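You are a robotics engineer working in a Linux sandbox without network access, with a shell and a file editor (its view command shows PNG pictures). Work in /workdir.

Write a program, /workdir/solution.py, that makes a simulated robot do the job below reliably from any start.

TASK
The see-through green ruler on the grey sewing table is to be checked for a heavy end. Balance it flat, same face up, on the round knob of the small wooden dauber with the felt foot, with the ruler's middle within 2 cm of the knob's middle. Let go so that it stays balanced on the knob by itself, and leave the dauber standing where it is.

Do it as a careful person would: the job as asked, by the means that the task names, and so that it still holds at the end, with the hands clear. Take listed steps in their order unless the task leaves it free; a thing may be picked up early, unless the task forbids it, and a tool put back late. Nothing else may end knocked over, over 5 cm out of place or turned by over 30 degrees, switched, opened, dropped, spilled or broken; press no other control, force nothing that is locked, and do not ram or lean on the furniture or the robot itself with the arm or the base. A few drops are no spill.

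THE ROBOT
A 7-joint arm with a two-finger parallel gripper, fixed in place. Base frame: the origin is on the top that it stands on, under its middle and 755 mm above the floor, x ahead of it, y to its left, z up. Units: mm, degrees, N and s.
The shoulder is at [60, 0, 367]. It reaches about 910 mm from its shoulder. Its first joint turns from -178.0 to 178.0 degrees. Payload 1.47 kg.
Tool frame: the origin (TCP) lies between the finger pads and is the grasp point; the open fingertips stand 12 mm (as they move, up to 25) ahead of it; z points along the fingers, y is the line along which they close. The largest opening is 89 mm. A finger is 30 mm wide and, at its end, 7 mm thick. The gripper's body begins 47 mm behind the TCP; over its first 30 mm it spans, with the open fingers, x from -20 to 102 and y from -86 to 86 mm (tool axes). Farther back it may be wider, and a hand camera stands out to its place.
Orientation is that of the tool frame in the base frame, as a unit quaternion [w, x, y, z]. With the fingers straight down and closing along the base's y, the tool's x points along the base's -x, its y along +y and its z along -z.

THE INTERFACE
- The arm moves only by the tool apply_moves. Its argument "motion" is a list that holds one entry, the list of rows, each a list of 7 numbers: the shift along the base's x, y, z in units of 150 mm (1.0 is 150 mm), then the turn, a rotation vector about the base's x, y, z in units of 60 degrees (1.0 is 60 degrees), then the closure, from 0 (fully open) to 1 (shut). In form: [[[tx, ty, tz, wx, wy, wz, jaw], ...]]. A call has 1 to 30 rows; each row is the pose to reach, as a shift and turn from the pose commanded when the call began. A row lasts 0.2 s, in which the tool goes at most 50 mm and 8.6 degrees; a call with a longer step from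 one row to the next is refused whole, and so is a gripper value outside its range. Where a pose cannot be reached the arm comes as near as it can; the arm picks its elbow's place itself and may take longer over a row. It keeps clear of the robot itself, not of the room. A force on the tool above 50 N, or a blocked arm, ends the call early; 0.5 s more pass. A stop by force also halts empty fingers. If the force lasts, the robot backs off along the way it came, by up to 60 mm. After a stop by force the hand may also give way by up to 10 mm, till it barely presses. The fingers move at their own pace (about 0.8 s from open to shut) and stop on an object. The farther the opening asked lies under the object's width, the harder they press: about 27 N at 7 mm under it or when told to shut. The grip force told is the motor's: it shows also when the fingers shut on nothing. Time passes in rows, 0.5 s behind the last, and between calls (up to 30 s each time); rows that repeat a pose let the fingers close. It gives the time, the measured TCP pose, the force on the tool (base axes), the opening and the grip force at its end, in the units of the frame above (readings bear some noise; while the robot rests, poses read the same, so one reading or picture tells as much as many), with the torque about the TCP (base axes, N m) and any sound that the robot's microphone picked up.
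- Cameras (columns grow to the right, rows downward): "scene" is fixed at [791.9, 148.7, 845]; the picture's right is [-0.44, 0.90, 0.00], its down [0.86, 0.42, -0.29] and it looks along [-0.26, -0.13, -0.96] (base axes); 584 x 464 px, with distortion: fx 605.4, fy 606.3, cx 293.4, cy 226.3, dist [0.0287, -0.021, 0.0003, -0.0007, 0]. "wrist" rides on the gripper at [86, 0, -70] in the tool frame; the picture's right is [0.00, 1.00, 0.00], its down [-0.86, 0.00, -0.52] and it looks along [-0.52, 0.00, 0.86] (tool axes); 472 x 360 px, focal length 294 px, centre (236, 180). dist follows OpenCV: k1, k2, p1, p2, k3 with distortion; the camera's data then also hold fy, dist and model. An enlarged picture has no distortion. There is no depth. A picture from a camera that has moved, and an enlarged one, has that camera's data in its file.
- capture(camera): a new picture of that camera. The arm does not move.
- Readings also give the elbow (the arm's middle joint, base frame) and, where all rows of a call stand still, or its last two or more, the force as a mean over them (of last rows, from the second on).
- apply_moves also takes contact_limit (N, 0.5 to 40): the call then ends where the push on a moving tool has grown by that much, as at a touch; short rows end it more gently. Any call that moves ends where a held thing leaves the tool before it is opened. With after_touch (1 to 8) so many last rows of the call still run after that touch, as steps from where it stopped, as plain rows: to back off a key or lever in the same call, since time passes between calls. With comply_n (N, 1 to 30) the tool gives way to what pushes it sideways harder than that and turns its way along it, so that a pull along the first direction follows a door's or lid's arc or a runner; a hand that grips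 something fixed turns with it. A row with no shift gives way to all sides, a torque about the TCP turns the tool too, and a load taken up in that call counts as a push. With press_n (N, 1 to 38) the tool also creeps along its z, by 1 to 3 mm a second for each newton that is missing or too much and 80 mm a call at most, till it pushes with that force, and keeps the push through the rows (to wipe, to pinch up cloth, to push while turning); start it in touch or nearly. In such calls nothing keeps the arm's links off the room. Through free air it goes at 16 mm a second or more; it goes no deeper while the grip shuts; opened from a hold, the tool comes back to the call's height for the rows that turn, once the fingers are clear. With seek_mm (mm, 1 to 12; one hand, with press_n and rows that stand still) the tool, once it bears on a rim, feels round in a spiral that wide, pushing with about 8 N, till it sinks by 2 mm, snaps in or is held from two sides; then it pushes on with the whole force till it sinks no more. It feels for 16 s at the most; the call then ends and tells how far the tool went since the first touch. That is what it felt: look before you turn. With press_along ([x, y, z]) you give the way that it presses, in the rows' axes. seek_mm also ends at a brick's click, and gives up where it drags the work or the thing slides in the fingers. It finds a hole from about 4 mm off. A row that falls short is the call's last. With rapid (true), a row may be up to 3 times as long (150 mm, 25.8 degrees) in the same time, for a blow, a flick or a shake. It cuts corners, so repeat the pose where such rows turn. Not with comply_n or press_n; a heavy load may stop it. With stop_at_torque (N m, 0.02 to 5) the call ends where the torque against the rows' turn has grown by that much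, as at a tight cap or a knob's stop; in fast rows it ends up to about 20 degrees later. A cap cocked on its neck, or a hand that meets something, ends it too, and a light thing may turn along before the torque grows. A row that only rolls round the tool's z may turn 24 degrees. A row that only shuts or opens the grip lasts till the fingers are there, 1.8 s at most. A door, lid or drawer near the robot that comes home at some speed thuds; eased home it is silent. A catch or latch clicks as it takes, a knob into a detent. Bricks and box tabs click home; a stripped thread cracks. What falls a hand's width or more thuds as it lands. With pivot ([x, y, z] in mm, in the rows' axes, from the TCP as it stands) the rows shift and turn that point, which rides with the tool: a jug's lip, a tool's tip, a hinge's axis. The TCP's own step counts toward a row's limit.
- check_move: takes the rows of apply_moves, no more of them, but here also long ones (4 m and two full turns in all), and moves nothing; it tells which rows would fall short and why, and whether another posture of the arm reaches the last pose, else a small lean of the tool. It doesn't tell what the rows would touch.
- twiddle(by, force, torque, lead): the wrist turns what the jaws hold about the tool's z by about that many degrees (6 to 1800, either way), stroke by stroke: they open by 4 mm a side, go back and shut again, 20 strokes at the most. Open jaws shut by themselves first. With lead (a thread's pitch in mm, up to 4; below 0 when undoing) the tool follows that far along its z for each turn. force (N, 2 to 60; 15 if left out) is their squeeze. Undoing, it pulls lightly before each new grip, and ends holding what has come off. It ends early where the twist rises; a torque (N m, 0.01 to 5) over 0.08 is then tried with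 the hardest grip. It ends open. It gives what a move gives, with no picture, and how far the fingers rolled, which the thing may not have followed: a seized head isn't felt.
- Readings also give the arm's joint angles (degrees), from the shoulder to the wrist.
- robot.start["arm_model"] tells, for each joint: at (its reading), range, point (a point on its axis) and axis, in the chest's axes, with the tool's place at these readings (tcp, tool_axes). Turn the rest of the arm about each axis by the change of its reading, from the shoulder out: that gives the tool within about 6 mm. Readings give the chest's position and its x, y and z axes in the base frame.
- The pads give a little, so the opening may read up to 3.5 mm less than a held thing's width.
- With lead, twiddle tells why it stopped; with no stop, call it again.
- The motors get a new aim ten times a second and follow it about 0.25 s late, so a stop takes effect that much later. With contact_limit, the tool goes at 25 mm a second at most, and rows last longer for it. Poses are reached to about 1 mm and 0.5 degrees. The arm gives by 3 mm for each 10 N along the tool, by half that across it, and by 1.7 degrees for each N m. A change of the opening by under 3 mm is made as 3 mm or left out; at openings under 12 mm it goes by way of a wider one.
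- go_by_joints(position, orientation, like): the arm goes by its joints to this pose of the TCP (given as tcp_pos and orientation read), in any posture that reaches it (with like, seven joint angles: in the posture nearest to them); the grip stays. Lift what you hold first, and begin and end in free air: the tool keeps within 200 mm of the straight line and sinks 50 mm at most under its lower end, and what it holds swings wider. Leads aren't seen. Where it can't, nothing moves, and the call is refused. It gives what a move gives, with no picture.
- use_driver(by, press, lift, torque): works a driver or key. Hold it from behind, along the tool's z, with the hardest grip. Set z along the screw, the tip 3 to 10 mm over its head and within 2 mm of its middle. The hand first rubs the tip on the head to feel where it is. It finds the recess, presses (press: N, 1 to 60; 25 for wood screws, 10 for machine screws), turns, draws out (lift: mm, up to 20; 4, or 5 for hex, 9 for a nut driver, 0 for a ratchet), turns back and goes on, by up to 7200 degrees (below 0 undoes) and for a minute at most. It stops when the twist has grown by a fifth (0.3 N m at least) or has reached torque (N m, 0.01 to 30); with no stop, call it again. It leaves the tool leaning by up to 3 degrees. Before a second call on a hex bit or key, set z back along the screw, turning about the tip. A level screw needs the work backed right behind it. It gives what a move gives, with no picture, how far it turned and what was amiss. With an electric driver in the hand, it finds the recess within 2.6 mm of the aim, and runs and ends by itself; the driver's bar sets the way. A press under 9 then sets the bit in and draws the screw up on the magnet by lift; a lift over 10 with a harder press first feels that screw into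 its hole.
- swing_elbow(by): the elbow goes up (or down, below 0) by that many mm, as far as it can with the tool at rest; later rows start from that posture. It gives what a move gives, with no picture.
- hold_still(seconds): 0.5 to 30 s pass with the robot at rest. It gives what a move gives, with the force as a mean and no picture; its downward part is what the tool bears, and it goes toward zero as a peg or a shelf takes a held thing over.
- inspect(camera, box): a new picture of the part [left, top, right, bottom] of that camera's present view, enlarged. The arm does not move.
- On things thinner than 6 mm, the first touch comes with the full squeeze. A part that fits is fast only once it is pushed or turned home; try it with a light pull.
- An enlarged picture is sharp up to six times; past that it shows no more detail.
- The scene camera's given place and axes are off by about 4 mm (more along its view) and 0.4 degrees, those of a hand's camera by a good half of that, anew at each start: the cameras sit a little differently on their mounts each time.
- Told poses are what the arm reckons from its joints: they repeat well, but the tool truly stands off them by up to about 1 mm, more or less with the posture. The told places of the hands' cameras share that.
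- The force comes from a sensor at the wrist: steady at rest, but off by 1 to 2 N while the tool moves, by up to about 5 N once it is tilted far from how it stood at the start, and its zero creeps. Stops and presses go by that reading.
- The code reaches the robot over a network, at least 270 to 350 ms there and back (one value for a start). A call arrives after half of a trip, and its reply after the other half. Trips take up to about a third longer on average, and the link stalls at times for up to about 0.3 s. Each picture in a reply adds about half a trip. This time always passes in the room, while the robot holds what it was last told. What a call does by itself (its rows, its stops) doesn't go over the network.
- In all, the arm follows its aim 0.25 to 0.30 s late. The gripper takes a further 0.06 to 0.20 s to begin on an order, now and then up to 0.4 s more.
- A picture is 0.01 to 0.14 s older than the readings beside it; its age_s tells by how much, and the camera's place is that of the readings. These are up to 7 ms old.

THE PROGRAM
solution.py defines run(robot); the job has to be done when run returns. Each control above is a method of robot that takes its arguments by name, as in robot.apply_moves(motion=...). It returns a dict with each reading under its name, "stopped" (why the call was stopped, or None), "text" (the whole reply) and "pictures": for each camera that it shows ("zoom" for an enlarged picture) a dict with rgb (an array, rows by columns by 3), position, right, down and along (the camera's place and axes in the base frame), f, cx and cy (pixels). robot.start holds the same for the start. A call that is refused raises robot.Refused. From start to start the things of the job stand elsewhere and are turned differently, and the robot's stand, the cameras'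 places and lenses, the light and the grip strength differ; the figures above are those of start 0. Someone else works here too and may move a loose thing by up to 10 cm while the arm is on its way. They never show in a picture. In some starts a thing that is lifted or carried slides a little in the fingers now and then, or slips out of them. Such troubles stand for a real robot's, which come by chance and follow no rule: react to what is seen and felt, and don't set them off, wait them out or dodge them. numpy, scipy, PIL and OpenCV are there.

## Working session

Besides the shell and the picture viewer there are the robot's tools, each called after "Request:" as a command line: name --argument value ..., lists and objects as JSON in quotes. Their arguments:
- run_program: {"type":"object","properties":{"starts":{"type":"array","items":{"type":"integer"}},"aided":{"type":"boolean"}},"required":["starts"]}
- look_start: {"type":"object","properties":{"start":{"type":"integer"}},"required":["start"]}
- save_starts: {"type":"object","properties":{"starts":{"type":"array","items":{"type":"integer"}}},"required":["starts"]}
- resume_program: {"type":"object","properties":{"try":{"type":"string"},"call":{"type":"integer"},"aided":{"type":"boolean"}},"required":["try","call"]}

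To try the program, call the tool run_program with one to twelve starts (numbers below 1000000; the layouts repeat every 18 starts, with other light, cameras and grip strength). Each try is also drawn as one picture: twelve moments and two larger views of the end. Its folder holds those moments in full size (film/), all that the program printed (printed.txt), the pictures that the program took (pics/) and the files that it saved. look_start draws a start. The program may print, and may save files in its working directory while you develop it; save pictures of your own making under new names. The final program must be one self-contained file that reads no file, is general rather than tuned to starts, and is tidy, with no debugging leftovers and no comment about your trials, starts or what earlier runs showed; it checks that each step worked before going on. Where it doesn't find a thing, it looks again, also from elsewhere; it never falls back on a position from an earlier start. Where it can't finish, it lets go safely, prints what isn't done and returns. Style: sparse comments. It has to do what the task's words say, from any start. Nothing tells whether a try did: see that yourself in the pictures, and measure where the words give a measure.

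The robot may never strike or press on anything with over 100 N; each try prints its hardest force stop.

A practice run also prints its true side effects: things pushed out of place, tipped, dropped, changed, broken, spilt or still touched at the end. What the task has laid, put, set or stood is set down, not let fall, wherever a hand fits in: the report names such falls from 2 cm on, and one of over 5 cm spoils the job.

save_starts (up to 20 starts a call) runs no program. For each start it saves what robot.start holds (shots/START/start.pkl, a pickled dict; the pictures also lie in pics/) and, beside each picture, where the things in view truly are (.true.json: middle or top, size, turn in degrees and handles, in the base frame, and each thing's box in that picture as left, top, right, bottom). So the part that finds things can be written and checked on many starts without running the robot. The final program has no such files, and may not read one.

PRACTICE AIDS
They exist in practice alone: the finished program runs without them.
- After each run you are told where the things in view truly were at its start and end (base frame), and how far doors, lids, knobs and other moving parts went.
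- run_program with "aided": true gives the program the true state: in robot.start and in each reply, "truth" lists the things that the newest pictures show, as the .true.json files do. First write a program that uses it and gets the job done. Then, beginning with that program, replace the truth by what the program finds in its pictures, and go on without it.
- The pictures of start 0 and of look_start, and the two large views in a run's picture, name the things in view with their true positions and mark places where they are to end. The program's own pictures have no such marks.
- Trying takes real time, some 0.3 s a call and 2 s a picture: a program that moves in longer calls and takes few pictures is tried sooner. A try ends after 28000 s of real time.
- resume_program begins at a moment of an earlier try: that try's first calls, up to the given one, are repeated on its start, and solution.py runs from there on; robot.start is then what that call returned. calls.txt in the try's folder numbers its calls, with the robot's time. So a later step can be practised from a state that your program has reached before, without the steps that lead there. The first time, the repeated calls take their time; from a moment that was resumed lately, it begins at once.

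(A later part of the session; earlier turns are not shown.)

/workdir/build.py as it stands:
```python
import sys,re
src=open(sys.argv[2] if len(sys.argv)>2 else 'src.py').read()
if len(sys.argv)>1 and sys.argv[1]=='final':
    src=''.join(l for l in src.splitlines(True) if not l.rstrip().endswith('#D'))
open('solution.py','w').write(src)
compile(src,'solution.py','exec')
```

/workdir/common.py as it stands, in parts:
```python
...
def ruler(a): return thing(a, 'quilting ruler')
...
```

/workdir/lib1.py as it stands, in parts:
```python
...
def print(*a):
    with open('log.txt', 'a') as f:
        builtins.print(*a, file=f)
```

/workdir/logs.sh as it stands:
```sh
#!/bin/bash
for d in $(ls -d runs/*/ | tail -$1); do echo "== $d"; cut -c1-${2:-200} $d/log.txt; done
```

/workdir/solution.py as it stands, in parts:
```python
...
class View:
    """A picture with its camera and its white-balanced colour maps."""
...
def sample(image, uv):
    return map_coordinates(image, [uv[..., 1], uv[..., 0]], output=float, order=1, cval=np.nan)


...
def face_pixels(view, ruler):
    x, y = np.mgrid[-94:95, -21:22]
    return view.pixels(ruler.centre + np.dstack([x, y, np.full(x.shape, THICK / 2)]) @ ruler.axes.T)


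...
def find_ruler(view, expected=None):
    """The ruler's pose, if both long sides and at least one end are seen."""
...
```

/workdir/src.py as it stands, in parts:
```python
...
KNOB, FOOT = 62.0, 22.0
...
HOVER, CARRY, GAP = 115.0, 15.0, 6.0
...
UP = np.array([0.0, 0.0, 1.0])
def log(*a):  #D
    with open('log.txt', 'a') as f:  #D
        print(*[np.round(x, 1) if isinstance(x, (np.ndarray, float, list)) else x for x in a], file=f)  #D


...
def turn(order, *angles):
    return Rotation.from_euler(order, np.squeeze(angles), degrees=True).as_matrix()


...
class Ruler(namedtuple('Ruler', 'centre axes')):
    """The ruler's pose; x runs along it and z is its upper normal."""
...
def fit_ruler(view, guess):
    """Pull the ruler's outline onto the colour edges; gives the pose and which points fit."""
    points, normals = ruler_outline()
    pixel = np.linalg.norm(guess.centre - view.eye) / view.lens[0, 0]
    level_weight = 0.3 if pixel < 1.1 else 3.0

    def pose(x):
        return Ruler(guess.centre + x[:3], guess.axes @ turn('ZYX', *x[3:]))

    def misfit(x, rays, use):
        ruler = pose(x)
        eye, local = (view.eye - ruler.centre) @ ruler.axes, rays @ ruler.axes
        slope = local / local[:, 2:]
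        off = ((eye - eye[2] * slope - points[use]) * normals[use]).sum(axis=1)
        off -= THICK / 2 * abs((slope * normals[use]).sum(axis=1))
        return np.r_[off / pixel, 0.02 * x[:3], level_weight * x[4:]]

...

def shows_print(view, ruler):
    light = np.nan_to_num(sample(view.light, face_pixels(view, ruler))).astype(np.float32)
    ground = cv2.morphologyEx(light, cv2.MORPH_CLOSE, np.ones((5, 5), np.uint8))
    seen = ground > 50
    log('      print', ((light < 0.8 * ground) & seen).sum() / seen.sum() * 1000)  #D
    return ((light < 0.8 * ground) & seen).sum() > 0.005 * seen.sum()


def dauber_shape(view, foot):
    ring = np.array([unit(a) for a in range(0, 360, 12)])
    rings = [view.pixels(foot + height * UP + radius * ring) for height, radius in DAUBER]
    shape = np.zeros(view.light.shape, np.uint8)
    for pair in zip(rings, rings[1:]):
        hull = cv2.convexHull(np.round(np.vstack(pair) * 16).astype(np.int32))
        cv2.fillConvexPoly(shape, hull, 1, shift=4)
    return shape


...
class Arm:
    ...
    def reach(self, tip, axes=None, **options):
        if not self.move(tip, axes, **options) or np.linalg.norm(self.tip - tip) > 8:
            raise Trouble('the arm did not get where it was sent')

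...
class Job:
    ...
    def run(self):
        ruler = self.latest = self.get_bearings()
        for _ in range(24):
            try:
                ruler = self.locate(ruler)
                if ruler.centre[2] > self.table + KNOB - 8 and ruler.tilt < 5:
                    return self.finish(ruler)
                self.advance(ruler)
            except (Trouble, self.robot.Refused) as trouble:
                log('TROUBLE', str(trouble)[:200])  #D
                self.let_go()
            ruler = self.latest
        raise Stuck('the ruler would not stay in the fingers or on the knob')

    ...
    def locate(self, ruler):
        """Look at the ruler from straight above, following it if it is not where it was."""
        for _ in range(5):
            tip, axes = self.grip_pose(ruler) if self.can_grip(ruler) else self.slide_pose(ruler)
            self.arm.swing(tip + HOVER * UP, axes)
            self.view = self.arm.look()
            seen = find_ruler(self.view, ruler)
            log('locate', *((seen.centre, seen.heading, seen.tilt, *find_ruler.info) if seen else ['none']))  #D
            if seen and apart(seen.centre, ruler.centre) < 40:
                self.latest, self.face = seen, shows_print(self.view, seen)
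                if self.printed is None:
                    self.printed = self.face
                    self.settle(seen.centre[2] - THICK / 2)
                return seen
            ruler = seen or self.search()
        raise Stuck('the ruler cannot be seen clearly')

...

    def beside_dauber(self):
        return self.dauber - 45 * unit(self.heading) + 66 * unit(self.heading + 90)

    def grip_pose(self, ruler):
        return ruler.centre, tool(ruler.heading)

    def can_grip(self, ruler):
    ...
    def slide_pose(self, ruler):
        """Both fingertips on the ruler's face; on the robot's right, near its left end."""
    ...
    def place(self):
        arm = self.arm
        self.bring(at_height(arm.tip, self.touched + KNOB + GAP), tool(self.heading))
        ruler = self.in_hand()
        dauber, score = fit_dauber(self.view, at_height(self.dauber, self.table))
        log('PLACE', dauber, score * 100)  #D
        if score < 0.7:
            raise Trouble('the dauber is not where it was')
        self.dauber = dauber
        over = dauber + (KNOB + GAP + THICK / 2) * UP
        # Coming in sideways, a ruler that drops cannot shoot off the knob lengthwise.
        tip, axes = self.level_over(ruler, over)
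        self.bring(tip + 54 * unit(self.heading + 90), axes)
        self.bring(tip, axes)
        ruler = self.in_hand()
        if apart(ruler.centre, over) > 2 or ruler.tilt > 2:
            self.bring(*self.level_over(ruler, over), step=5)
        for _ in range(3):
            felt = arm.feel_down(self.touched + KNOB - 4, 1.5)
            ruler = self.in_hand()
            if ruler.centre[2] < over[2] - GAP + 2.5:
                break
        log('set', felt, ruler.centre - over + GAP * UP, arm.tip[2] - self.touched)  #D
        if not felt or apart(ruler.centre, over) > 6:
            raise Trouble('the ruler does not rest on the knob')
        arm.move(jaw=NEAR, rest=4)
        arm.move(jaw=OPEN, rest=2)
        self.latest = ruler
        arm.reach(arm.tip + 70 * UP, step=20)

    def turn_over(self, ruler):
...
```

```bash
cd /workdir && ./logs.sh 2 200
```

```text
== runs/014_start0/
   move 1.8 [ 521.5 -120.9  357. ] err [-0.6  0.5  0. ] F [-0.2 -0.4 -0.3] w 88.7 el [ 95.  -9. 663.] q [-15.  -3.  -0. 112.   0.  71. 165.]  
   move 3.1 [ 575.  -120.9  357. ] err [1.4 0.4 0. ] F [ 0.5 -0.1  0.3] w 88.7 el [147. -21. 651.] q [-14.   7.   0.  99.  -0.  73. 167.]  
   move 5.7 [575 100 357] err [-0.5 -0.9  0.5] F [ 0.2 -0.1  0.4] w 88.7 el [132. 106. 635.] q [ 80.  22. -80. 100.  22.  77. 175.]  
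   swing 13.2 [648.4 149.8 158.1] err [ 0.1  0.1 -0.1] F [-0.2 -0.3 -0.4] w 88.7 el [242. 186. 511.] q [  56.   57.  -68.   97.   81.   77. -114.]  
survey [729.1 248.9 -41.9] 0.9 Lane(edge=array([615.07440186, 248.92211914, -41.93569641]), heading=np.float64(90.0), room=82) ruler [677.8 -95.4 -39.9]
   swing 16.8 [677.8 -95.4  75.1] err [-0.6 -0.3 -0.3] F [-0.2 -0.6 -0.1] w 88.7 el [342.  58. 443.] q [  21.   70.  -61.   79.   82.   85. -134.]  
locate [679.2 -96.4 -34.2] 82.0 0.5 [20 20] [10 10] 1.0
      print 23.4
settled -36.2 [727.1 247.9 -36.2] Lane(edge=array([615.07440186, 247.92211914, -36.22644909]), heading=np.float64(90.0), room=82) 90.0
      fingers 100.0
PICK
   move 19.2 [679.2 -96.4  15.8] err [ 1.  -0.2  1. ] F [ 0.  -0.7 -0.2] w 64.8 el [350.  49. 411.] q [  18.   76.  -58.   75.   86.   82. -136.]  
   move 20.6 [679.2 -96.4 -22.2] err [-0.2  0.4 -0.5] F [-0.1 -0.1 -0.3] w 64.8 el [354.  43. 391.] q [  17.   80.  -55.   73.   87.   78. -136.]  
low [679.6 -95.9 -34.6] 82.1 0.1 [16 16] [10  0] 1.0
   move 22.5 [679.6 -95.9 -30.6] err [0.1 0.  0.1] F [-0.5 -0.5 -0.3] w 64.8 el [354.  41. 386.] q [  16.   80.  -55.   72.   87.   78. -136.]  
   move 25.4 [679.7 -95.9 -48.6] err [-0.4 -0.3 11.2] F [ 0.1 -0.5  0.2] w 65.2 el [355.  39. 382.] q [  16.   81.  -54.   72.   87.   77. -136.] stopped in row 10: the force on the tool changed b 
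   move 26.7 [679.3 -96.2 -35.2] err [-0.3  0.6 -0.2] F [-0.1 -0.8 -0.4] w 64.8 el [354.  40. 384.] q [  16.   81.  -54.   72.   87.   77. -136.]  
   move 28.8 [679.  -95.6 -35.4] err [ 0.5 -0.2  1. ] F [-0.3 -0.5  2. ] w 50.0 el [354.  40. 385.] q [  16.   81.  -54.   72.   87.   77. -136.]  
   move 29.9 [679.5 -95.8 -19.4] err [-1.   0.4 -0.7] F [-0.3 -0.7 -1. ] w 50.0 el [353.  43. 394.] q [  17.   79.  -55.   74.   86.   78. -136.]  
in hand [ 0.3 -0.  -0.4] 82.0 0.1 [15 15] [10  0] 1.0
   move 32.2 [651.1 -95.4 -19.4] err [ 0.7 -0.1  0.1] F [-0.2 -0.3 -0.9] w 50.0 el [351.  50. 404.] q [  18.   77.  -55.   78.   83.   80. -145.]  
   move 36.1 [651.1 202.9 -19.4] err [ 0.1 -0.9 -0.7] F [-0.3 -0.6 -0.7] w 50.0 el [286. 187. 420.] q [  48.   73.  -50.   84.   89.   67. -125.]  
   move 37.2 [661.1 202.9 -19.4] err [-0.1  0.7  0.6] F [-0.3 -0.9 -1.1] w 50.0 el [290. 182. 416.] q [  46.   74.  -50.   81.   89.   67. -123.]  
in hand [-0.4  0.1 -0.5] 90.1 0.3 [15 15] [10  0] 1.0
   move 39.5 [661.  203.6  33.6] err [-0.8 -0.  -0.6] F [-0.2 -0.5 -1.1] w 50.0 el [279. 185. 446.] q [  49.   68.  -53.   85.   86.   70. -121.]  
in hand [ 0.1 -0.3  0.1] 90.1 0.3 [15 15] [10  0] 1.0
PLACE [729.1 247.9 -36.6] 89.2
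   move 41.9 [675.  248.2  33.6] err [ 0.7 -0.3  0.1] F [-0.6 -0.6 -0.8] w 50.0 el [282. 187. 434.] q [  48.   70.  -51.   77.   85.   68. -115.]  
   move 43.4 [729.  248.2  33.6] err [-0.2  0.8  0.3] F [-0.2 -0.6 -0.7] w 50.0 el [319. 145. 393.] q [  37.   78.  -50.   56.   82.   71. -107.]  
in hand [ 0.4 -0.7  0.4] 90.1 0.1 [15 15] [10  0] 1.0
   move 46.9 [728.7 249.   23.6] err [ 0.3 -0.9  4. ] F [-0.1 -0.7 -0.2] w 50.0 el [320. 144. 389.] q [  37.   79.  -50.   56.   82.   70. -107.] stopped in row 9: the force on the tool changed by 
in hand [-0.7 -0.  -0.2] 90.0 0.0 [15 15] [10  0] 1.0
set True [-0.7  0.1 -0.2] 62.0
   move 50.0 [729.  248.1  27.6] err [-0.  -0.1 -0. ] F [ 0.1 -0.5 -0.5] w 64.8 el [320. 144. 389.] q [  37.   79.  -50.   56.   82.   70. -107.]  
   move 51.9 [729.  248.   27.6] err [ 0.   0.1 -0.1] F [ 0.  -0.6 -0.4] w 88.7 el [320. 144. 389.] q [  37.   79.  -50.   56.   82.   70. -107.]  
   move 53.5 [729.  248.1  97.5] err [-0.8  0.4  0.1] F [-0.6 -0.7 -0.5] w 88.7 el [311. 147. 431.] q [  38.   71.  -51.   60.   78.   74. -105.]  
   swing 57.3 [723.4 248.1 144.2] err [-0.1  0.1 -0.8] F [-0.1 -0.2 -0.3] w 88.7 el [245. 179. 516.] q [ 51.  52. -37.  87.  33.  28.   5.]  
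locate [726.9 249.9  27.8] 90.1 2.9 [20 20] [10 10] 1.0
      print 25.5
== runs/014_start7/
   move 2.2 [558.3  79.7 357. ] err [-0.7  0.1  0.8] F [ 0.1 -0.1  0.3] w 88.7 el [130. -30. 655.] q [ -66.    9.   80.  106.  -10.   73. -163.]  
   move 3.3 [575.   79.7 357. ] err [ 0.7  0.2 -0.9] F [-0.2  0.3 -0.3] w 88.7 el [155. -53. 644.] q [ -56.   16.   74.  101.  -16.   75. -159.]  
   move 4.3 [575 100 357] err [ 0.1 -0.9  0. ] F [-0.1 -0.4  0.3] w 88.7 el [160. -50. 643.] q [ -53.   17.   73.  100.  -17.   75. -156.]  
   swing 8.6 [706.  152.5 170.2] err [-0.1  0.3  0.1] F [0.2 0.5 0. ] w 88.7 el [282. 157. 488.] q [  45.   61.  -64.   80.   80.   80. -108.]  
survey [776.  248.8 -29.8] 0.8 Lane(edge=array([666.00079346, 248.78074646, -29.7553892 ]), heading=np.float64(90.0), room=80) ruler [ 767.4 -176.6  -27.8]
   swing 12.7 [ 769.4 -126.4   89.2] err [ 0.4  0.3 -0.4] F [0.2 0.1 0.3] w 88.7 el [331. 101. 438.] q [ 29.  70. -54.  79.  68.  37. -15.]  
locate [ 763.4 -176.8  -32.8] 82.4 2.1 [20 20] [10 10] 1.0
      print 9.2
settled -34.8 [778.5 249.8 -34.8] Lane(edge=array([666.50079346, 249.78074646, -34.83428532]), heading=np.float64(90.0), room=80) 60.0
SLIDE to [701.5 -26.8 -34.8] 90.0
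   move 18.8 [ 765.  -126.6   18.2] err [-0.7 -0.8  0.5] F [0.2 0.1 0.1] w 64.9 el [341.  90. 404.] q [ 25.  76. -48.  76.  70.  31. -17.]  
   move 20.3 [ 765.  -126.6  -19.8] err [-0.3  0.2 -0.4] F [0.3 0.1 0.3] w 64.9 el [346.  81. 379.] q [ 23.  80. -46.  72.  71.  28. -17.]  
   move 25.4 [ 764.7 -126.4  -43.8] err [1.  0.3 9.4] F [0.3 0.3 0.8] w 65.3 el [347.  80. 366.] q [ 23.  83. -46.  70.  73.  29. -17.] stopped in row 18: the force on the tool changed b 
   move 29.8 [696.5  23.2 -34.4] err [ 1.4 -0.5 -0.3] F [ 1.  -0.6  5.3] w 65.3 el [301. 164. 424.] q [ 40.  71. -37.  92.  78.  16. -25.]  
   move 31.3 [697.9  22.6  35.4] err [-1.6  1.1 -4.4] F [0.4 0.5 0.1] w 88.7 el [282. 169. 471.] q [ 45.  62. -42.  99.  72.  19. -22.]  
   swing 35.1 [701.5 -26.8  82.2] err [0.2 0.1 0.2] F [0.  0.3 0. ] w 88.7 el [340.  71. 441.] q [  23.   70.  -59.   72.   79.   85. -132.]  
locate [699.9 -29.5 -32.8] 90.1 0.8 [20 20] [10 10] 1.0
      print 9.4
      fingers 100.0
PICK
   move 37.7 [699.9 -29.5  17.2] err [-0.4 -0.7 -0.4] F [0.2 0.2 0.1] w 64.9 el [348.  62. 410.] q [  20.   76.  -54.   70.   81.   80. -134.]  
   move 39.2 [699.9 -29.5 -20.8] err [ 0.3 -0.1 -0.3] F [-0.3  0.2  0.1] w 64.9 el [352.  56. 384.] q [  19.   81.  -53.   66.   84.   79. -134.]  
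low [699.5 -29.4 -32.7] 90.1 0.4 [16 16] [10  0] 1.0
   move 41.1 [699.5 -29.4 -28.7] err [-0.3  0.4  0.3] F [0.1 0.3 0.1] w 64.9 el [352.  56. 381.] q [  19.   81.  -53.   66.   84.   78. -134.]  
   move 44.5 [699.2 -29.  -46.7] err [0.6 0.  8.9] F [-0.3  0.1  0.8] w 64.9 el [353.  53. 375.] q [  18.   82.  -52.   65.   84.   77. -134.] stopped in row 13: the force on the tool changed b 
   move 45.8 [699.8 -29.  -35.6] err [0.1 0.2 0. ] F [0.3 0.3 0.1] w 64.9 el [353.  53. 376.] q [  18.   82.  -52.   65.   84.   77. -134.]  
   move 47.9 [699.9 -28.8 -35.6] err [0.5 0.1 0.6] F [0.8 0.5 2.3] w 50.0 el [353.  53. 377.] q [  18.   82.  -52.   65.   84.   77. -134.]  
   move 49.1 [700.3 -28.6 -20. ] err [-1.3 -0.3 -0.7] F [ 0.1  0.4 -0.2] w 50.0 el [352.  56. 387.] q [  19.   80.  -53.   67.   83.   78. -134.]  
in hand [-1.2 -0.3 -0.4] 90.1 0.3 [14 14] [10  0] 1.0
   move 51.0 [701.5 -28.9 -20. ] err [0.2 0.1 0.3] F [ 0.   0.2 -0.1] w 50.0 el [351.  57. 387.] q [  19.   80.  -53.   67.   83.   77. -134.]  
   move 54.7 [701.5 243.8 -20. ] err [ 0.6 -0.1 -0.6] F [-0.1  0.7 -0.3] w 50.0 el [309. 162. 382.] q [  41.   80.  -48.   63.   86.   67. -113.]  
   move 57.2 [698.8 243.8 -20. ] err [-0.3  0.3  0.1] F [ 0.1  0.5 -0.2] w 50.0 el [279. 198. 404.] q [ 50.  76. -48.  78.  94.  52. -93.]  
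in hand [-1.5  0.6  0.3] 60.7 0.2 [14 14] [10  0] 1.0
   move 59.7 [698.6 244.1  33. ] err [-0.8 -0.3  0.2] F [0.1 0.3 0. ] w 50.0 el [266. 203. 436.] q [ 53.  70. -52.  82.  90.  54. -90.]  
in hand [-1.4  0.6 -0.3] 60.2 0.4 [14 14] [10  0] 1.0
PLACE [778.5 251.3 -34.7] 89.9
   move 62.2 [733.1 277.7  33.4] err [0.7 0.2 0.1] F [ 0.3  0.1 -0.5] w 50.0 el [286. 190. 405.] q [ 48.  76. -51.  67.  87.  55. -82.]  
   move 63.9 [779.9 250.7  33.4] err [ 0.2 -0.3 -0.4] F [0.1 0.2 0. ] w 50.0 el [322. 142. 371.] q [ 36.  83. -51.  49.  84.  58. -76.]  
in hand [-1.5  1.1  0.1] 60.3 0.1 [14 14] [10  0] 1.0
   move 67.3 [780.1 250.5  23. ] err [0.2 0.6 4.2] F [0.  0.2 0.6] w 50.0 el [323. 140. 367.] q [ 36.  84. -51.  49.  84.  58. -76.] stopped in row 8: the force on the tool changed by 
in hand [-1.8  0.6 -0.4] 60.3 0.4 [14 14] [10  0] 1.0
set True [ 0.   0.4 -0.2] 62.2
   move 70.5 [780.3 251.1  27.2] err [-0.6 -0.8  0. ] F [0.2 0.4 0.4] w 64.9 el [324. 138. 366.] q [ 36.  84. -51.  48.  84.  58. -76.]  
   move 72.4 [779.6 250.2  27.2] err [0. 0. 0.] F [0.3 0.4 0.3] w 88.7 el [324. 138. 366.] q [ 36.  84. -51.  48.  84.  58. -76.]  
   move 74.1 [779.6 250.2  97.2] err [-0.6  0.3  0.2] F [0.  0.9 0.1] w 88.7 el [315. 147. 410.] q [ 38.  75. -52.  54.  80.  62. -75.]  
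   swing 78.2 [774.2 254.2 146.1] err [0.1 0.1 0.6] F [ 0.1 -0.1  0.3] w 88.7 el [295. 164. 448.] q [ 41.  66. -34.  55.  12.  50.  52.]  
locate [779.4 251.4  28.9] 60.3 2.6 [20 20] [10 10] 1.0
      print 10.1
```

View /workdir/runs/014_start7/film.png

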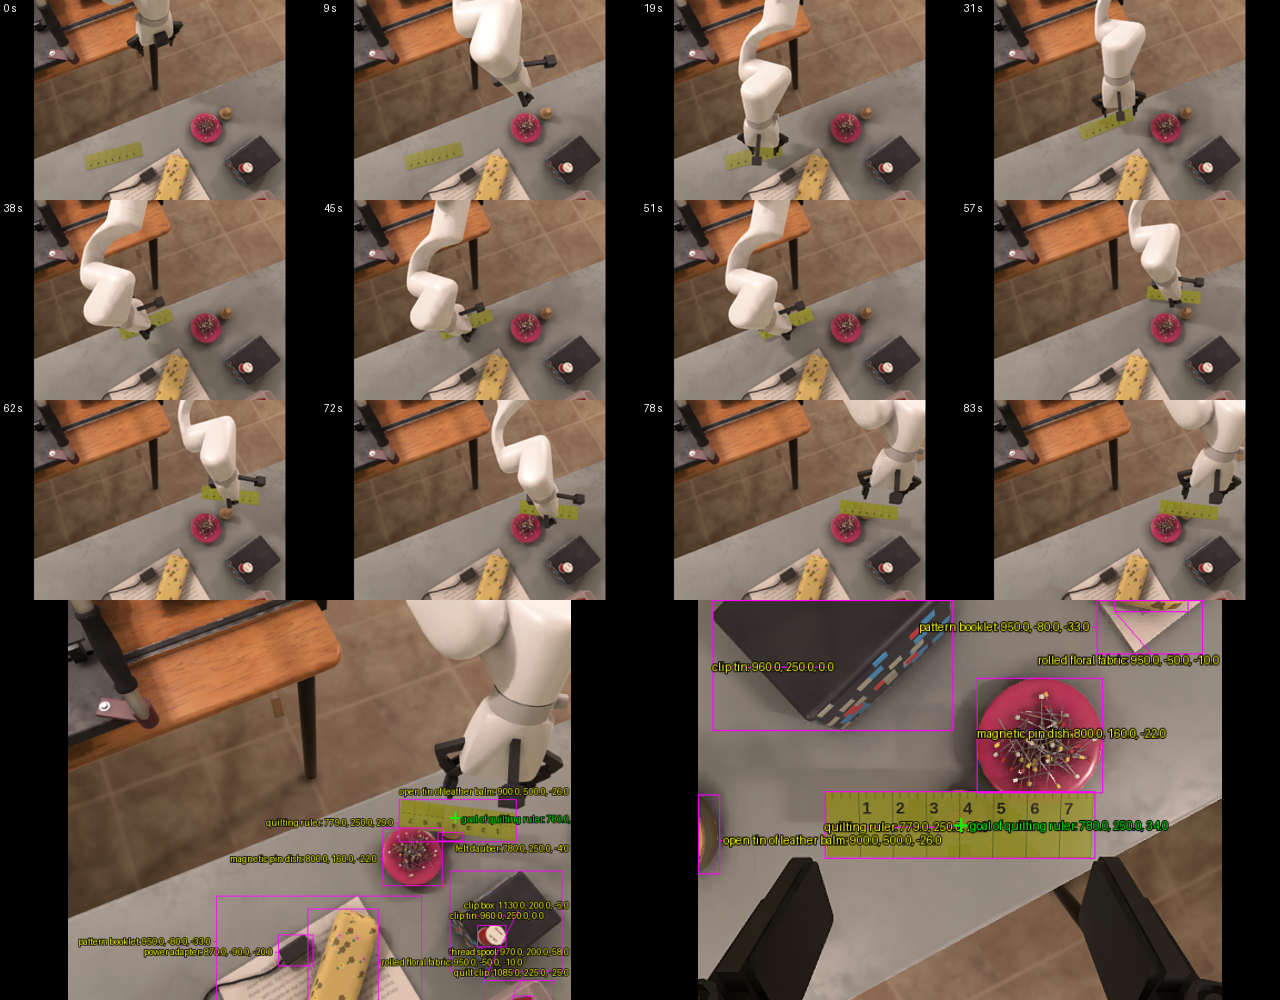

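```bash
cd /workdir && cat > t_print.py <<'E'
import json,glob,sys
from solution import *
import solution
solution.log=lambda *a:None
def load(f):
    c=json.load(open(f[:-4]+'.json')); c['rgb']=cv2.imread(f)[...,::-1]; return c
for f in sum([sorted(glob.glob(a)) for a in sys.argv[1:]],[]):
    if '000_' in f: continue
    v=View(load(f)); r=find_ruler(v)
    if r is None: continue
    dist=np.linalg.norm(r.centre-v.eye)
    if dist<170: continue
    light=np.nan_to_num(sample(v.light,face_pixels(v,r))).astype(np.float32)
    ground=cv2.morphologyEx(light,cv2.MORPH_CLOSE,np.ones((9,9),np.uint8)); seen=light>0
    seen=cv2.erode(((ground>50)&seen).astype(np.uint8),np.ones((3,3)))>0
    dark=1-light[seen]/ground[seen]
    e=Rotation.from_matrix(r.axes).as_euler('ZYX',degrees=True)
    print(f[5:].replace('/pics',''),round(dist),np.percentile(dark,[50,90,97,99]).round(3),e.round(1),r.centre.round(1))
E
python3 t_print.py 'runs/014*/pics/*wrist.png' 'runs/012*/pics/*wrist.png' 'runs/009_start6/pics/034*wrist.png' 'runs/008_start[14]/pics/*wrist.png'
```

```text
014_start0/009_wrist.png 243 [0.008 0.081 0.196 0.367] [82.   0.5  0. ] [679.2 -96.4 -34.2]
014_start0/041_wrist.png 250 [0.011 0.082 0.188 0.366] [90.1 -0.1 -2.9] [726.9 249.9  27.8]
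014_start0/043_wrist.png 250 [0.011 0.081 0.198 0.369] [90.1 -0.1 -3. ] [726.9 249.8  27.7]
014_start7/008_wrist.png 257 [0.004 0.057 0.144 0.25 ] [82.4  1.  -1.9] [ 763.4 -176.8  -32.8]
014_start7/019_wrist.png 249 [0.006 0.063 0.155 0.26 ] [90.1  0.8 -0.1] [699.9 -29.5 -32.8]
014_start7/052_wrist.png 249 [0.006 0.058 0.146 0.261] [60.3  0.4 -2.6] [779.4 251.4  28.9]
014_start7/054_wrist.png 249 [0.007 0.059 0.149 0.259] [60.3  0.5 -2.5] [779.5 251.5  28.9]
012_start0/030_wrist.png 260 [0.004 0.016 0.024 0.035] [63.3  1.  -0.5] [674.8 277.7 -34.3]
012_start1/029_wrist.png 260 [0.003 0.011 0.019 0.032] [60.5  0.7 -0.8] [681.3 268.2 -36.9]
012_start7/046_wrist.png 255 [0.005 0.055 0.133 0.244] [61.6  1.2  0.5] [740.4 257.5 -33.1]
009_start6/034_wrist.png 231 [0.011 0.025 0.037 0.05 ] [13.5  0.1  0. ] [690.8 234.7 -35.5]
008_start1/009_wrist.png 254 [0.006 0.073 0.172 0.328] [81.8 -0.  -0. ] [713.5 -88.2 -36.5]
008_start1/035_wrist.png 214 [0.008 0.083 0.192 0.367] [150.   -0.3  -0.2] [733.2 247.2  24.9]
008_start4/008_wrist.png 255 [0.005 0.062 0.161 0.294] [81.8 -0.2  0.7] [733.5 -36.7 -35.4]
008_start4/020_wrist.png 222 [0.005 0.071 0.168 0.319] [80.  -0.5 -0. ] [737.  -39.2 -35.8]
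008_start4/027_wrist.png 255 [0.005 0.07  0.16  0.285] [80.  -0.2  0.8] [737.  -38.9 -35.5]
008_start4/035_wrist.png 254 [0.004 0.063 0.161 0.281] [80.  -0.2  0.4] [ 728.2 -113.5  -35.4]
008_start4/053_wrist.png 254 [0.004 0.067 0.169 0.294] [102.3  -0.3   0.4] [ 7.141e+02 -3.000e-01 -3.560e+01]
008_start4/079_wrist.png 214 [0.006 0.076 0.172 0.328] [149.1  -0.6  -0.2] [780.1 250.5  26.2]
```

```bash
cd /workdir && python3 - <<'E'
s=open('src.py').read()
s=s.replace("""    level_weight = 0.3 if pixel < 1.1 else 3.0

    def pose(x):
        return Ruler(guess.centre + x[:3], guess.axes @ turn('ZYX', *x[3:]))
""","""    level = np.where(pixel < np.array([1.1, 0.6]), 0.3, 4.0)  # from afar, pitch and roll hardly show

    def pose(x):
        return Ruler(guess.centre + x[:3], turn('ZYX', guess.heading + x[3], x[4], x[5]))
""").replace("level_weight * x[4:]","level * x[4:]")
a=s.index("def shows_print"); b=s.index("def dauber_shape")
s=s[:a]+'''def shows_print(view, ruler):
    light = np.nan_to_num(sample(view.light, face_pixels(view, ruler))).astype(np.float32)
    ground = cv2.morphologyEx(light, cv2.MORPH_CLOSE, np.ones((9, 9), np.uint8))
    seen = cv2.erode((ground > 50).astype(np.uint8), np.ones((5, 5), np.uint8)) > 0
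    log('      print', np.percentile(1 - light[seen] / ground[seen], 97) * 1000)  #D
    return (light[seen] < 0.915 * ground[seen]).sum() > 0.03 * seen.sum()


'''+s[b:]
s=s.replace("""                if ruler.centre[2] > self.table + KNOB - 8 and ruler.tilt < 5:
""","""                if self.on_knob(ruler):
""")
s=s.replace("""            tip, axes = self.grip_pose(ruler) if self.can_grip(ruler) else self.slide_pose(ruler)
""","""            ready = self.on_knob(ruler) or self.can_grip(ruler)
            tip, axes = self.grip_pose(ruler) if ready else self.slide_pose(ruler)
""")
s=s.replace("""    def beside_dauber(self):""","""    def on_knob(self, ruler):
        return ruler.centre[2] > self.table + KNOB - 10 and ruler.tilt < 4

    def beside_dauber(self):""")
s=s.replace("""        arm.reach(arm.tip + 70 * UP, step=20)
""","""        arm.reach(arm.tip + HOVER * UP, step=20)
""")
open('src.py','w').write(s)
E
python3 build.py dev
cat > brief.sh <<'E'
#!/bin/bash
for d in $(ls -d runs/$1*/); do echo "== $d"; grep -v -E '^   (move|swing)|^      |^in hand \[ ?-?[0-1]\.[0-9]? +-?[0-1]\.[0-9]? +-?[0-1]\.[0-9]? ?\] [0-9.]+ [01]\.|^survey|^PICK' $d/log.txt | sed -E 's/Lane\(edge=array\(\[([0-9]+)[^)]*\), heading=np.float64\(([0-9.]{4})[0-9]*\), /edge \1 \2 /' | cut -c1-${2:-110}; done
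E
chmod +x brief.sh
```

```text
(no output)
```

Request:
run_program --starts '[1,2,4,6,9,13,17,20,27,32]'

```text
start 1: the program ran to its end; ended at 98 s after 61 calls; force stops 0; side effects: none; picture: runs/015_start1/film.png
truly, at the start (base frame, mm): quilting ruler middle [716.0, -84.0, -33.0], turned -98.0 degrees; felt dauber middle [730.0, 250.0, -4.0], turned -90.0 degrees
truly, at the end (base frame, mm): quilting ruler middle [729.0, 250.0, 29.0], turned -90.0 degrees; magnetic pin dish middle [750.0, 160.0, -22.0], turned -90.0 degrees; thread spool middle [920.0, 200.0, 58.0], turned 25.0 degrees; clip tin middle [910.0, 250.0, 0.0], turned -78.0 degrees; open tin of leather balm middle [850.0, 500.0, -26.0], turned -90.0 degrees; rolled floral fabric middle [900.0, -50.0, -10.0], turned -42.0 degrees; power adapter middle [820.0, -90.0, -20.0], turned -80.0 degrees; pattern booklet middle [900.0, -80.0, -33.0], turned -82.0 degrees
Done: the ruler balances on the knob, 1 mm off its middle.

start 2: the program ran to its end; ended at 54 s after 33 calls; force stops 0; side effects: none; picture: runs/015_start2/film.png
truly, at the start (base frame, mm): quilting ruler middle [652.0, -31.0, -33.0], turned -98.0 degrees; felt dauber middle [730.0, 250.0, -4.0], turned -90.0 degrees; magnetic pin dish middle [750.0, 160.0, -22.0], turned -90.0 degrees
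truly, at the end (base frame, mm): quilting ruler middle [729.0, 251.0, 29.0], turned -90.0 degrees; magnetic pin dish middle [750.0, 160.0, -22.0], turned -90.0 degrees; thread spool middle [920.0, 200.0, 58.0], turned 25.0 degrees; clip tin middle [910.0, 250.0, 0.0], turned -78.0 degrees; open tin of leather balm middle [850.0, 500.0, -26.0], turned -90.0 degrees; quilt clip middle [1035.0, 180.0, -25.0], turned -77.0 degrees; rolled floral fabric middle [900.0, -50.0, -10.0], turned -42.0 degrees; clip box middle [1080.0, 200.0, -5.0], turned -85.0 degrees; power adapter middle [820.0, -90.0, -20.0], turned -80.0 degrees; pattern booklet middle [900.0, -80.0, -33.0], turned -82.0 degrees; thread stand middle [1075.0, 70.0, 120.0], turned -90.0 degrees
Done: the ruler balances on the knob, 2 mm off its middle.

start 4: the program ran to its end; ended at 188 s after 124 calls; force stops 0; side effects: none; picture: runs/015_start4/film.png
truly, at the start (base frame, mm): quilting ruler middle [733.0, -36.0, -33.0], turned -98.0 degrees; felt dauber middle [780.0, 250.0, -4.0], turned -90.0 degrees; magnetic pin dish middle [800.0, 160.0, -22.0], turned -90.0 degrees
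truly, at the end (base frame, mm): quilting ruler middle [780.0, 250.0, 29.0], turned -120.0 degrees; magnetic pin dish middle [800.0, 160.0, -22.0], turned -90.0 degrees; thread spool middle [970.0, 200.0, 58.0], turned 25.0 degrees; clip tin middle [960.0, 250.0, 0.0], turned -78.0 degrees; open tin of leather balm middle [900.0, 500.0, -26.0], turned -90.0 degrees; rolled floral fabric middle [950.0, -50.0, -10.0], turned -42.0 degrees; power adapter middle [870.0, -90.0, -20.0], turned -80.0 degrees; pattern booklet middle [950.0, -80.0, -33.0], turned -82.0 degrees
Done: the ruler balances on the knob, 0 mm off its middle.

start 6: the program ran to its end; ended at 77 s after 42 calls; force stops 0; side effects: none; picture: runs/015_start6/film.png
truly, at the start (base frame, mm): quilting ruler middle [727.0, -194.0, -33.0], turned -98.0 degrees; felt dauber middle [730.0, 250.0, -4.0], turned -90.0 degrees; quilting frame top carriage middle [100.0, -354.0, 196.0], slid to 0.0 (shut 0.0, open 240.0); power adapter middle [820.0, -90.0, -20.0], turned -80.0 degrees
truly, at the end (base frame, mm): quilting ruler middle [729.0, 250.0, 29.0], turned -90.0 degrees; felt dauber middle [730.0, 250.0, -4.0], turned -90.0 degrees; magnetic pin dish middle [750.0, 160.0, -22.0], turned -90.0 degrees; thread spool middle [920.0, 200.0, 58.0], turned 25.0 degrees; clip tin middle [910.0, 250.0, 0.0], turned -78.0 degrees; rolled floral fabric middle [900.0, -50.0, -10.0], turned -42.0 degrees; power adapter middle [820.0, -90.0, -20.0], turned -80.0 degrees; pattern booklet middle [900.0, -80.0, -33.0], turned -82.0 degrees
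truly, parts that move: quilting frame top carriage slides from 0 (shut) to 240 (open) mm: 0 at the start, 0 to 0 on the way, 0 at the end
Done: the ruler balances on the knob, 1 mm off its middle.

start 9: the program ran to its end; ended at 106 s after 59 calls; force stops 0; side effects: none; picture: runs/015_start9/film.png
truly, at the start (base frame, mm): quilting ruler middle [713.0, -227.0, -33.0], turned -98.0 degrees; felt dauber middle [730.0, 250.0, -4.0], turned -90.0 degrees; quilting frame top carriage middle [100.0, -354.0, 196.0], slid to 0.0 (shut 0.0, open 240.0)
truly, at the end (base frame, mm): quilting ruler middle [729.0, 250.0, 29.0], turned -90.0 degrees; magnetic pin dish middle [750.0, 160.0, -22.0], turned -90.0 degrees; thread spool middle [920.0, 200.0, 58.0], turned 25.0 degrees; clip tin middle [910.0, 250.0, 0.0], turned -78.0 degrees; rolled floral fabric middle [900.0, -50.0, -10.0], turned -42.0 degrees; power adapter middle [820.0, -90.0, -20.0], turned -80.0 degrees; pattern booklet middle [900.0, -80.0, -33.0], turned -82.0 degrees
truly, parts that move: quilting frame top carriage slides from 0 (shut) to 240 (open) mm: 0 at the start, 0 to 0 on the way, 0 at the end
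Done: the ruler balances on the knob, 1 mm off its middle.

start 13: the program ran to its end; ended at 79 s after 42 calls; force stops 0; side effects: none; picture: runs/015_start13/film.png
truly, at the start (base frame, mm): quilting ruler middle [731.0, -126.0, -33.0], turned -98.0 degrees; felt dauber middle [780.0, 250.0, -4.0], turned -90.0 degrees; power adapter middle [870.0, -90.0, -20.0], turned -80.0 degrees; quilting frame top carriage middle [150.0, -354.0, 196.0], slid to 0.0 (shut 0.0, open 240.0)
truly, at the end (base frame, mm): quilting ruler middle [779.0, 249.0, 29.0], turned -120.0 degrees; felt dauber middle [780.0, 250.0, -4.0], turned -90.0 degrees; magnetic pin dish middle [800.0, 160.0, -22.0], turned -90.0 degrees; thread spool middle [970.0, 200.0, 58.0], turned 25.0 degrees; clip tin middle [960.0, 250.0, 0.0], turned -78.0 degrees; open tin of leather balm middle [900.0, 500.0, -26.0], turned -90.0 degrees; rolled floral fabric middle [950.0, -50.0, -10.0], turned -42.0 degrees; power adapter middle [870.0, -90.0, -20.0], turned -80.0 degrees; pattern booklet middle [950.0, -80.0, -33.0], turned -82.0 degrees
truly, parts that move: quilting frame top carriage slides from 0 (shut) to 240 (open) mm: 0 at the start, 0 to 0 on the way, 0 at the end
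Done: the ruler balances on the knob, 1 mm off its middle.

start 17: the program ran to its end; ended at 92 s after 51 calls; force stops 0; side effects: none; picture: runs/015_start17/film.png
truly, at the start (base frame, mm): quilting ruler middle [685.0, -247.0, -33.0], turned -98.0 degrees; felt dauber middle [730.0, 250.0, -4.0], turned -90.0 degrees; power adapter middle [820.0, -90.0, -20.0], turned -80.0 degrees; quilting frame top carriage middle [100.0, -354.0, 196.0], slid to 0.0 (shut 0.0, open 240.0)
truly, at the end (base frame, mm): quilting ruler middle [730.0, 250.0, 29.0], turned -90.0 degrees; magnetic pin dish middle [750.0, 160.0, -22.0], turned -90.0 degrees; thread spool middle [920.0, 200.0, 58.0], turned 25.0 degrees; clip tin middle [910.0, 250.0, 0.0], turned -78.0 degrees; open tin of leather balm middle [850.0, 500.0, -26.0], turned -90.0 degrees; rolled floral fabric middle [900.0, -50.0, -10.0], turned -42.0 degrees; power adapter middle [820.0, -90.0, -20.0], turned -80.0 degrees; pattern booklet middle [900.0, -80.0, -33.0], turned -82.0 degrees
truly, parts that move: quilting frame top carriage slides from 0 (shut) to 240 (open) mm: 0 at the start, 0 to 0 on the way, 0 at the end
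Done: the ruler balances on the knob, 1 mm off its middle.

start 20: the program ran to its end; ended at 111 s after 65 calls; force stops 0; side effects: none; picture: runs/015_start20/film.png
truly, at the start (base frame, mm): quilting ruler middle [652.0, -31.0, -33.0], turned -98.0 degrees; felt dauber middle [730.0, 250.0, -4.0], turned -90.0 degrees; quilting frame back left clamp tab middle [242.0, -241.0, 175.0], turned to -0.0 degrees (shut 0.0, open 70.0); quilting frame back left machine clamp middle [243.0, -250.0, 154.0], slid to 0.0 (shut 0.0, open 50.0); quilting frame top carriage middle [100.0, -354.0, 196.0], slid to 0.0 (shut 0.0, open 240.0); quilting frame carriage brake middle [29.0, -204.0, 118.0], turned to -0.0 degrees (shut 0.0, open 70.0)
truly, at the end (base frame, mm): quilting ruler middle [727.0, 249.0, 29.0], turned -89.0 degrees; felt dauber middle [730.0, 250.0, -4.0], turned -90.0 degrees; magnetic pin dish middle [753.0, 161.0, -22.0], turned -89.0 degrees; thread spool middle [920.0, 200.0, 58.0], turned 25.0 degrees; clip tin middle [910.0, 250.0, 0.0], turned -78.0 degrees; open tin of leather balm middle [850.0, 500.0, -26.0], turned -90.0 degrees; quilt clip middle [1035.0, 225.0, -25.0], turned -104.0 degrees; quilt clip middle [1035.0, 180.0, -25.0], turned -77.0 degrees; quilt clip middle [1063.0, 225.0, -25.0], turned -88.0 degrees; rolled floral fabric middle [900.0, -50.0, -10.0], turned -42.0 degrees; quilt clip middle [1063.0, 180.0, -25.0], turned -89.0 degrees; power adapter middle [820.0, -90.0, -20.0], turned -80.0 degrees; clip box middle [1080.0, 200.0, -5.0], turned -85.0 degrees; quilt clip middle [1091.0, 225.0, -25.0], turned -103.0 degrees; quilt clip middle [1091.0, 180.0, -25.0], turned -102.0 degrees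; pattern booklet middle [900.0, -80.0, -33.0], turned -82.0 degrees
truly, parts that move: quilting frame back left clamp tab turns from 0 (shut) to 70 (open) degrees: -0 at the start, -0 to -0 on the way, -0 at the end; quilting frame back left machine clamp slides from 0 (shut) to 50 (open) mm: 0 at the start, 0 to 0 on the way, 0 at the end; quilting frame top carriage slides from 0 (shut) to 240 (open) mm: 0 at the start, 0 to 0 on the way, 0 at the end; quilting frame carriage brake turns from 0 (shut) to 70 (open) degrees: -0 at the start, -0 to -0 on the way, -0 at the end
Done: the ruler balances on the knob, 1 mm off its middle.

start 27: the program ran to its end; ended at 82 s after 42 calls; force stops 0; side effects: none; picture: runs/015_start27/film.png
truly, at the start (base frame, mm): quilting ruler middle [713.0, -227.0, -33.0], turned -98.0 degrees; felt dauber middle [730.0, 250.0, -4.0], turned -90.0 degrees; quilting frame back left clamp tab middle [242.0, -241.0, 175.0], turned to -0.0 degrees (shut 0.0, open 70.0); quilting frame back left machine clamp middle [243.0, -250.0, 154.0], slid to 0.0 (shut 0.0, open 50.0); quilting frame back right clamp tab middle [251.0, -481.0, 175.0], turned to -0.0 degrees (shut 0.0, open 70.0); quilting frame back right machine clamp middle [251.0, -472.0, 154.0], slid to 0.0 (shut 0.0, open 50.0); quilting frame top carriage middle [100.0, -354.0, 196.0], slid to 0.0 (shut 0.0, open 240.0); quilting frame lower carriage middle [-34.0, -390.0, 53.0], slid to 0.0 (shut -420.0, open 340.0)
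truly, at the end (base frame, mm): quilting ruler middle [730.0, 250.0, 29.0], turned -90.0 degrees; magnetic pin dish middle [750.0, 160.0, -22.0], turned -90.0 degrees; thread spool middle [920.0, 200.0, 58.0], turned 25.0 degrees; clip tin middle [910.0, 250.0, 0.0], turned -78.0 degrees; open tin of leather balm middle [850.0, 500.0, -26.0], turned -90.0 degrees; quilt clip middle [1035.0, 225.0, -25.0], turned -104.0 degrees; quilt clip middle [1035.0, 180.0, -25.0], turned -77.0 degrees; quilt clip middle [1063.0, 225.0, -25.0], turned -88.0 degrees; rolled floral fabric middle [900.0, -50.0, -10.0], turned -42.0 degrees; clip box middle [1080.0, 200.0, -5.0], turned -85.0 degrees; power adapter middle [820.0, -90.0, -20.0], turned -80.0 degrees; pattern booklet middle [900.0, -80.0, -33.0], turned -82.0 degrees; thread stand middle [1075.0, 70.0, 120.0], turned -90.0 degrees
truly, parts that move: quilting frame back left clamp tab turns from 0 (shut) to 70 (open) degrees: -0 at the start, -0 to -0 on the way, -0 at the end; quilting frame back left machine clamp slides from 0 (shut) to 50 (open) mm: 0 at the start, 0 to 0 on the way, 0 at the end; quilting frame back right clamp tab turns from 0 (shut) to 70 (open) degrees: -0 at the start, -0 to -0 on the way, -0 at the end; quilting frame back right machine clamp slides from 0 (shut) to 50 (open) mm: 0 at the start, 0 to 0 on the way, 0 at the end; quilting frame top carriage slides from 0 (shut) to 240 (open) mm: 0 at the start, 0 to 0 on the way, 0 at the end; quilting frame lower carriage slides from -420 (shut) to 340 (open) mm: 0 at the start, 0 to 0 on the way, 0 at the end; white sewing machine foot lifter turns from 0 (shut) to 50 (open) degrees: 0.3 at the start, 0.3 to 0.3 on the way, 0.3 at the end
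Done: the ruler balances on the knob, 1 mm off its middle.

start 32: the program ran to its end; ended at 58 s after 34 calls; force stops 0; side effects: none; picture: runs/015_start32/film.png
truly, at the start (base frame, mm): quilting ruler middle [661.0, -107.0, -33.0], turned -98.0 degrees; felt dauber middle [730.0, 250.0, -4.0], turned -90.0 degrees; magnetic pin dish middle [750.0, 160.0, -22.0], turned -90.0 degrees; power adapter middle [820.0, -90.0, -20.0], turned -80.0 degrees; rolled floral fabric middle [900.0, -50.0, -10.0], turned -42.0 degrees; pattern booklet middle [900.0, -80.0, -33.0], turned -82.0 degrees
truly, at the end (base frame, mm): quilting ruler middle [728.0, 250.0, 29.0], turned -90.0 degrees; magnetic pin dish middle [750.0, 160.0, -22.0], turned -90.0 degrees; thread spool middle [920.0, 200.0, 58.0], turned 25.0 degrees; clip tin middle [910.0, 250.0, 0.0], turned -78.0 degrees; open tin of leather balm middle [850.0, 500.0, -26.0], turned -90.0 degrees; rolled floral fabric middle [900.0, -50.0, -10.0], turned -42.0 degrees; power adapter middle [820.0, -90.0, -20.0], turned -80.0 degrees; pattern booklet middle [900.0, -80.0, -33.0], turned -82.0 degrees
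Done: the ruler balances on the knob, 1 mm off its middle.
```

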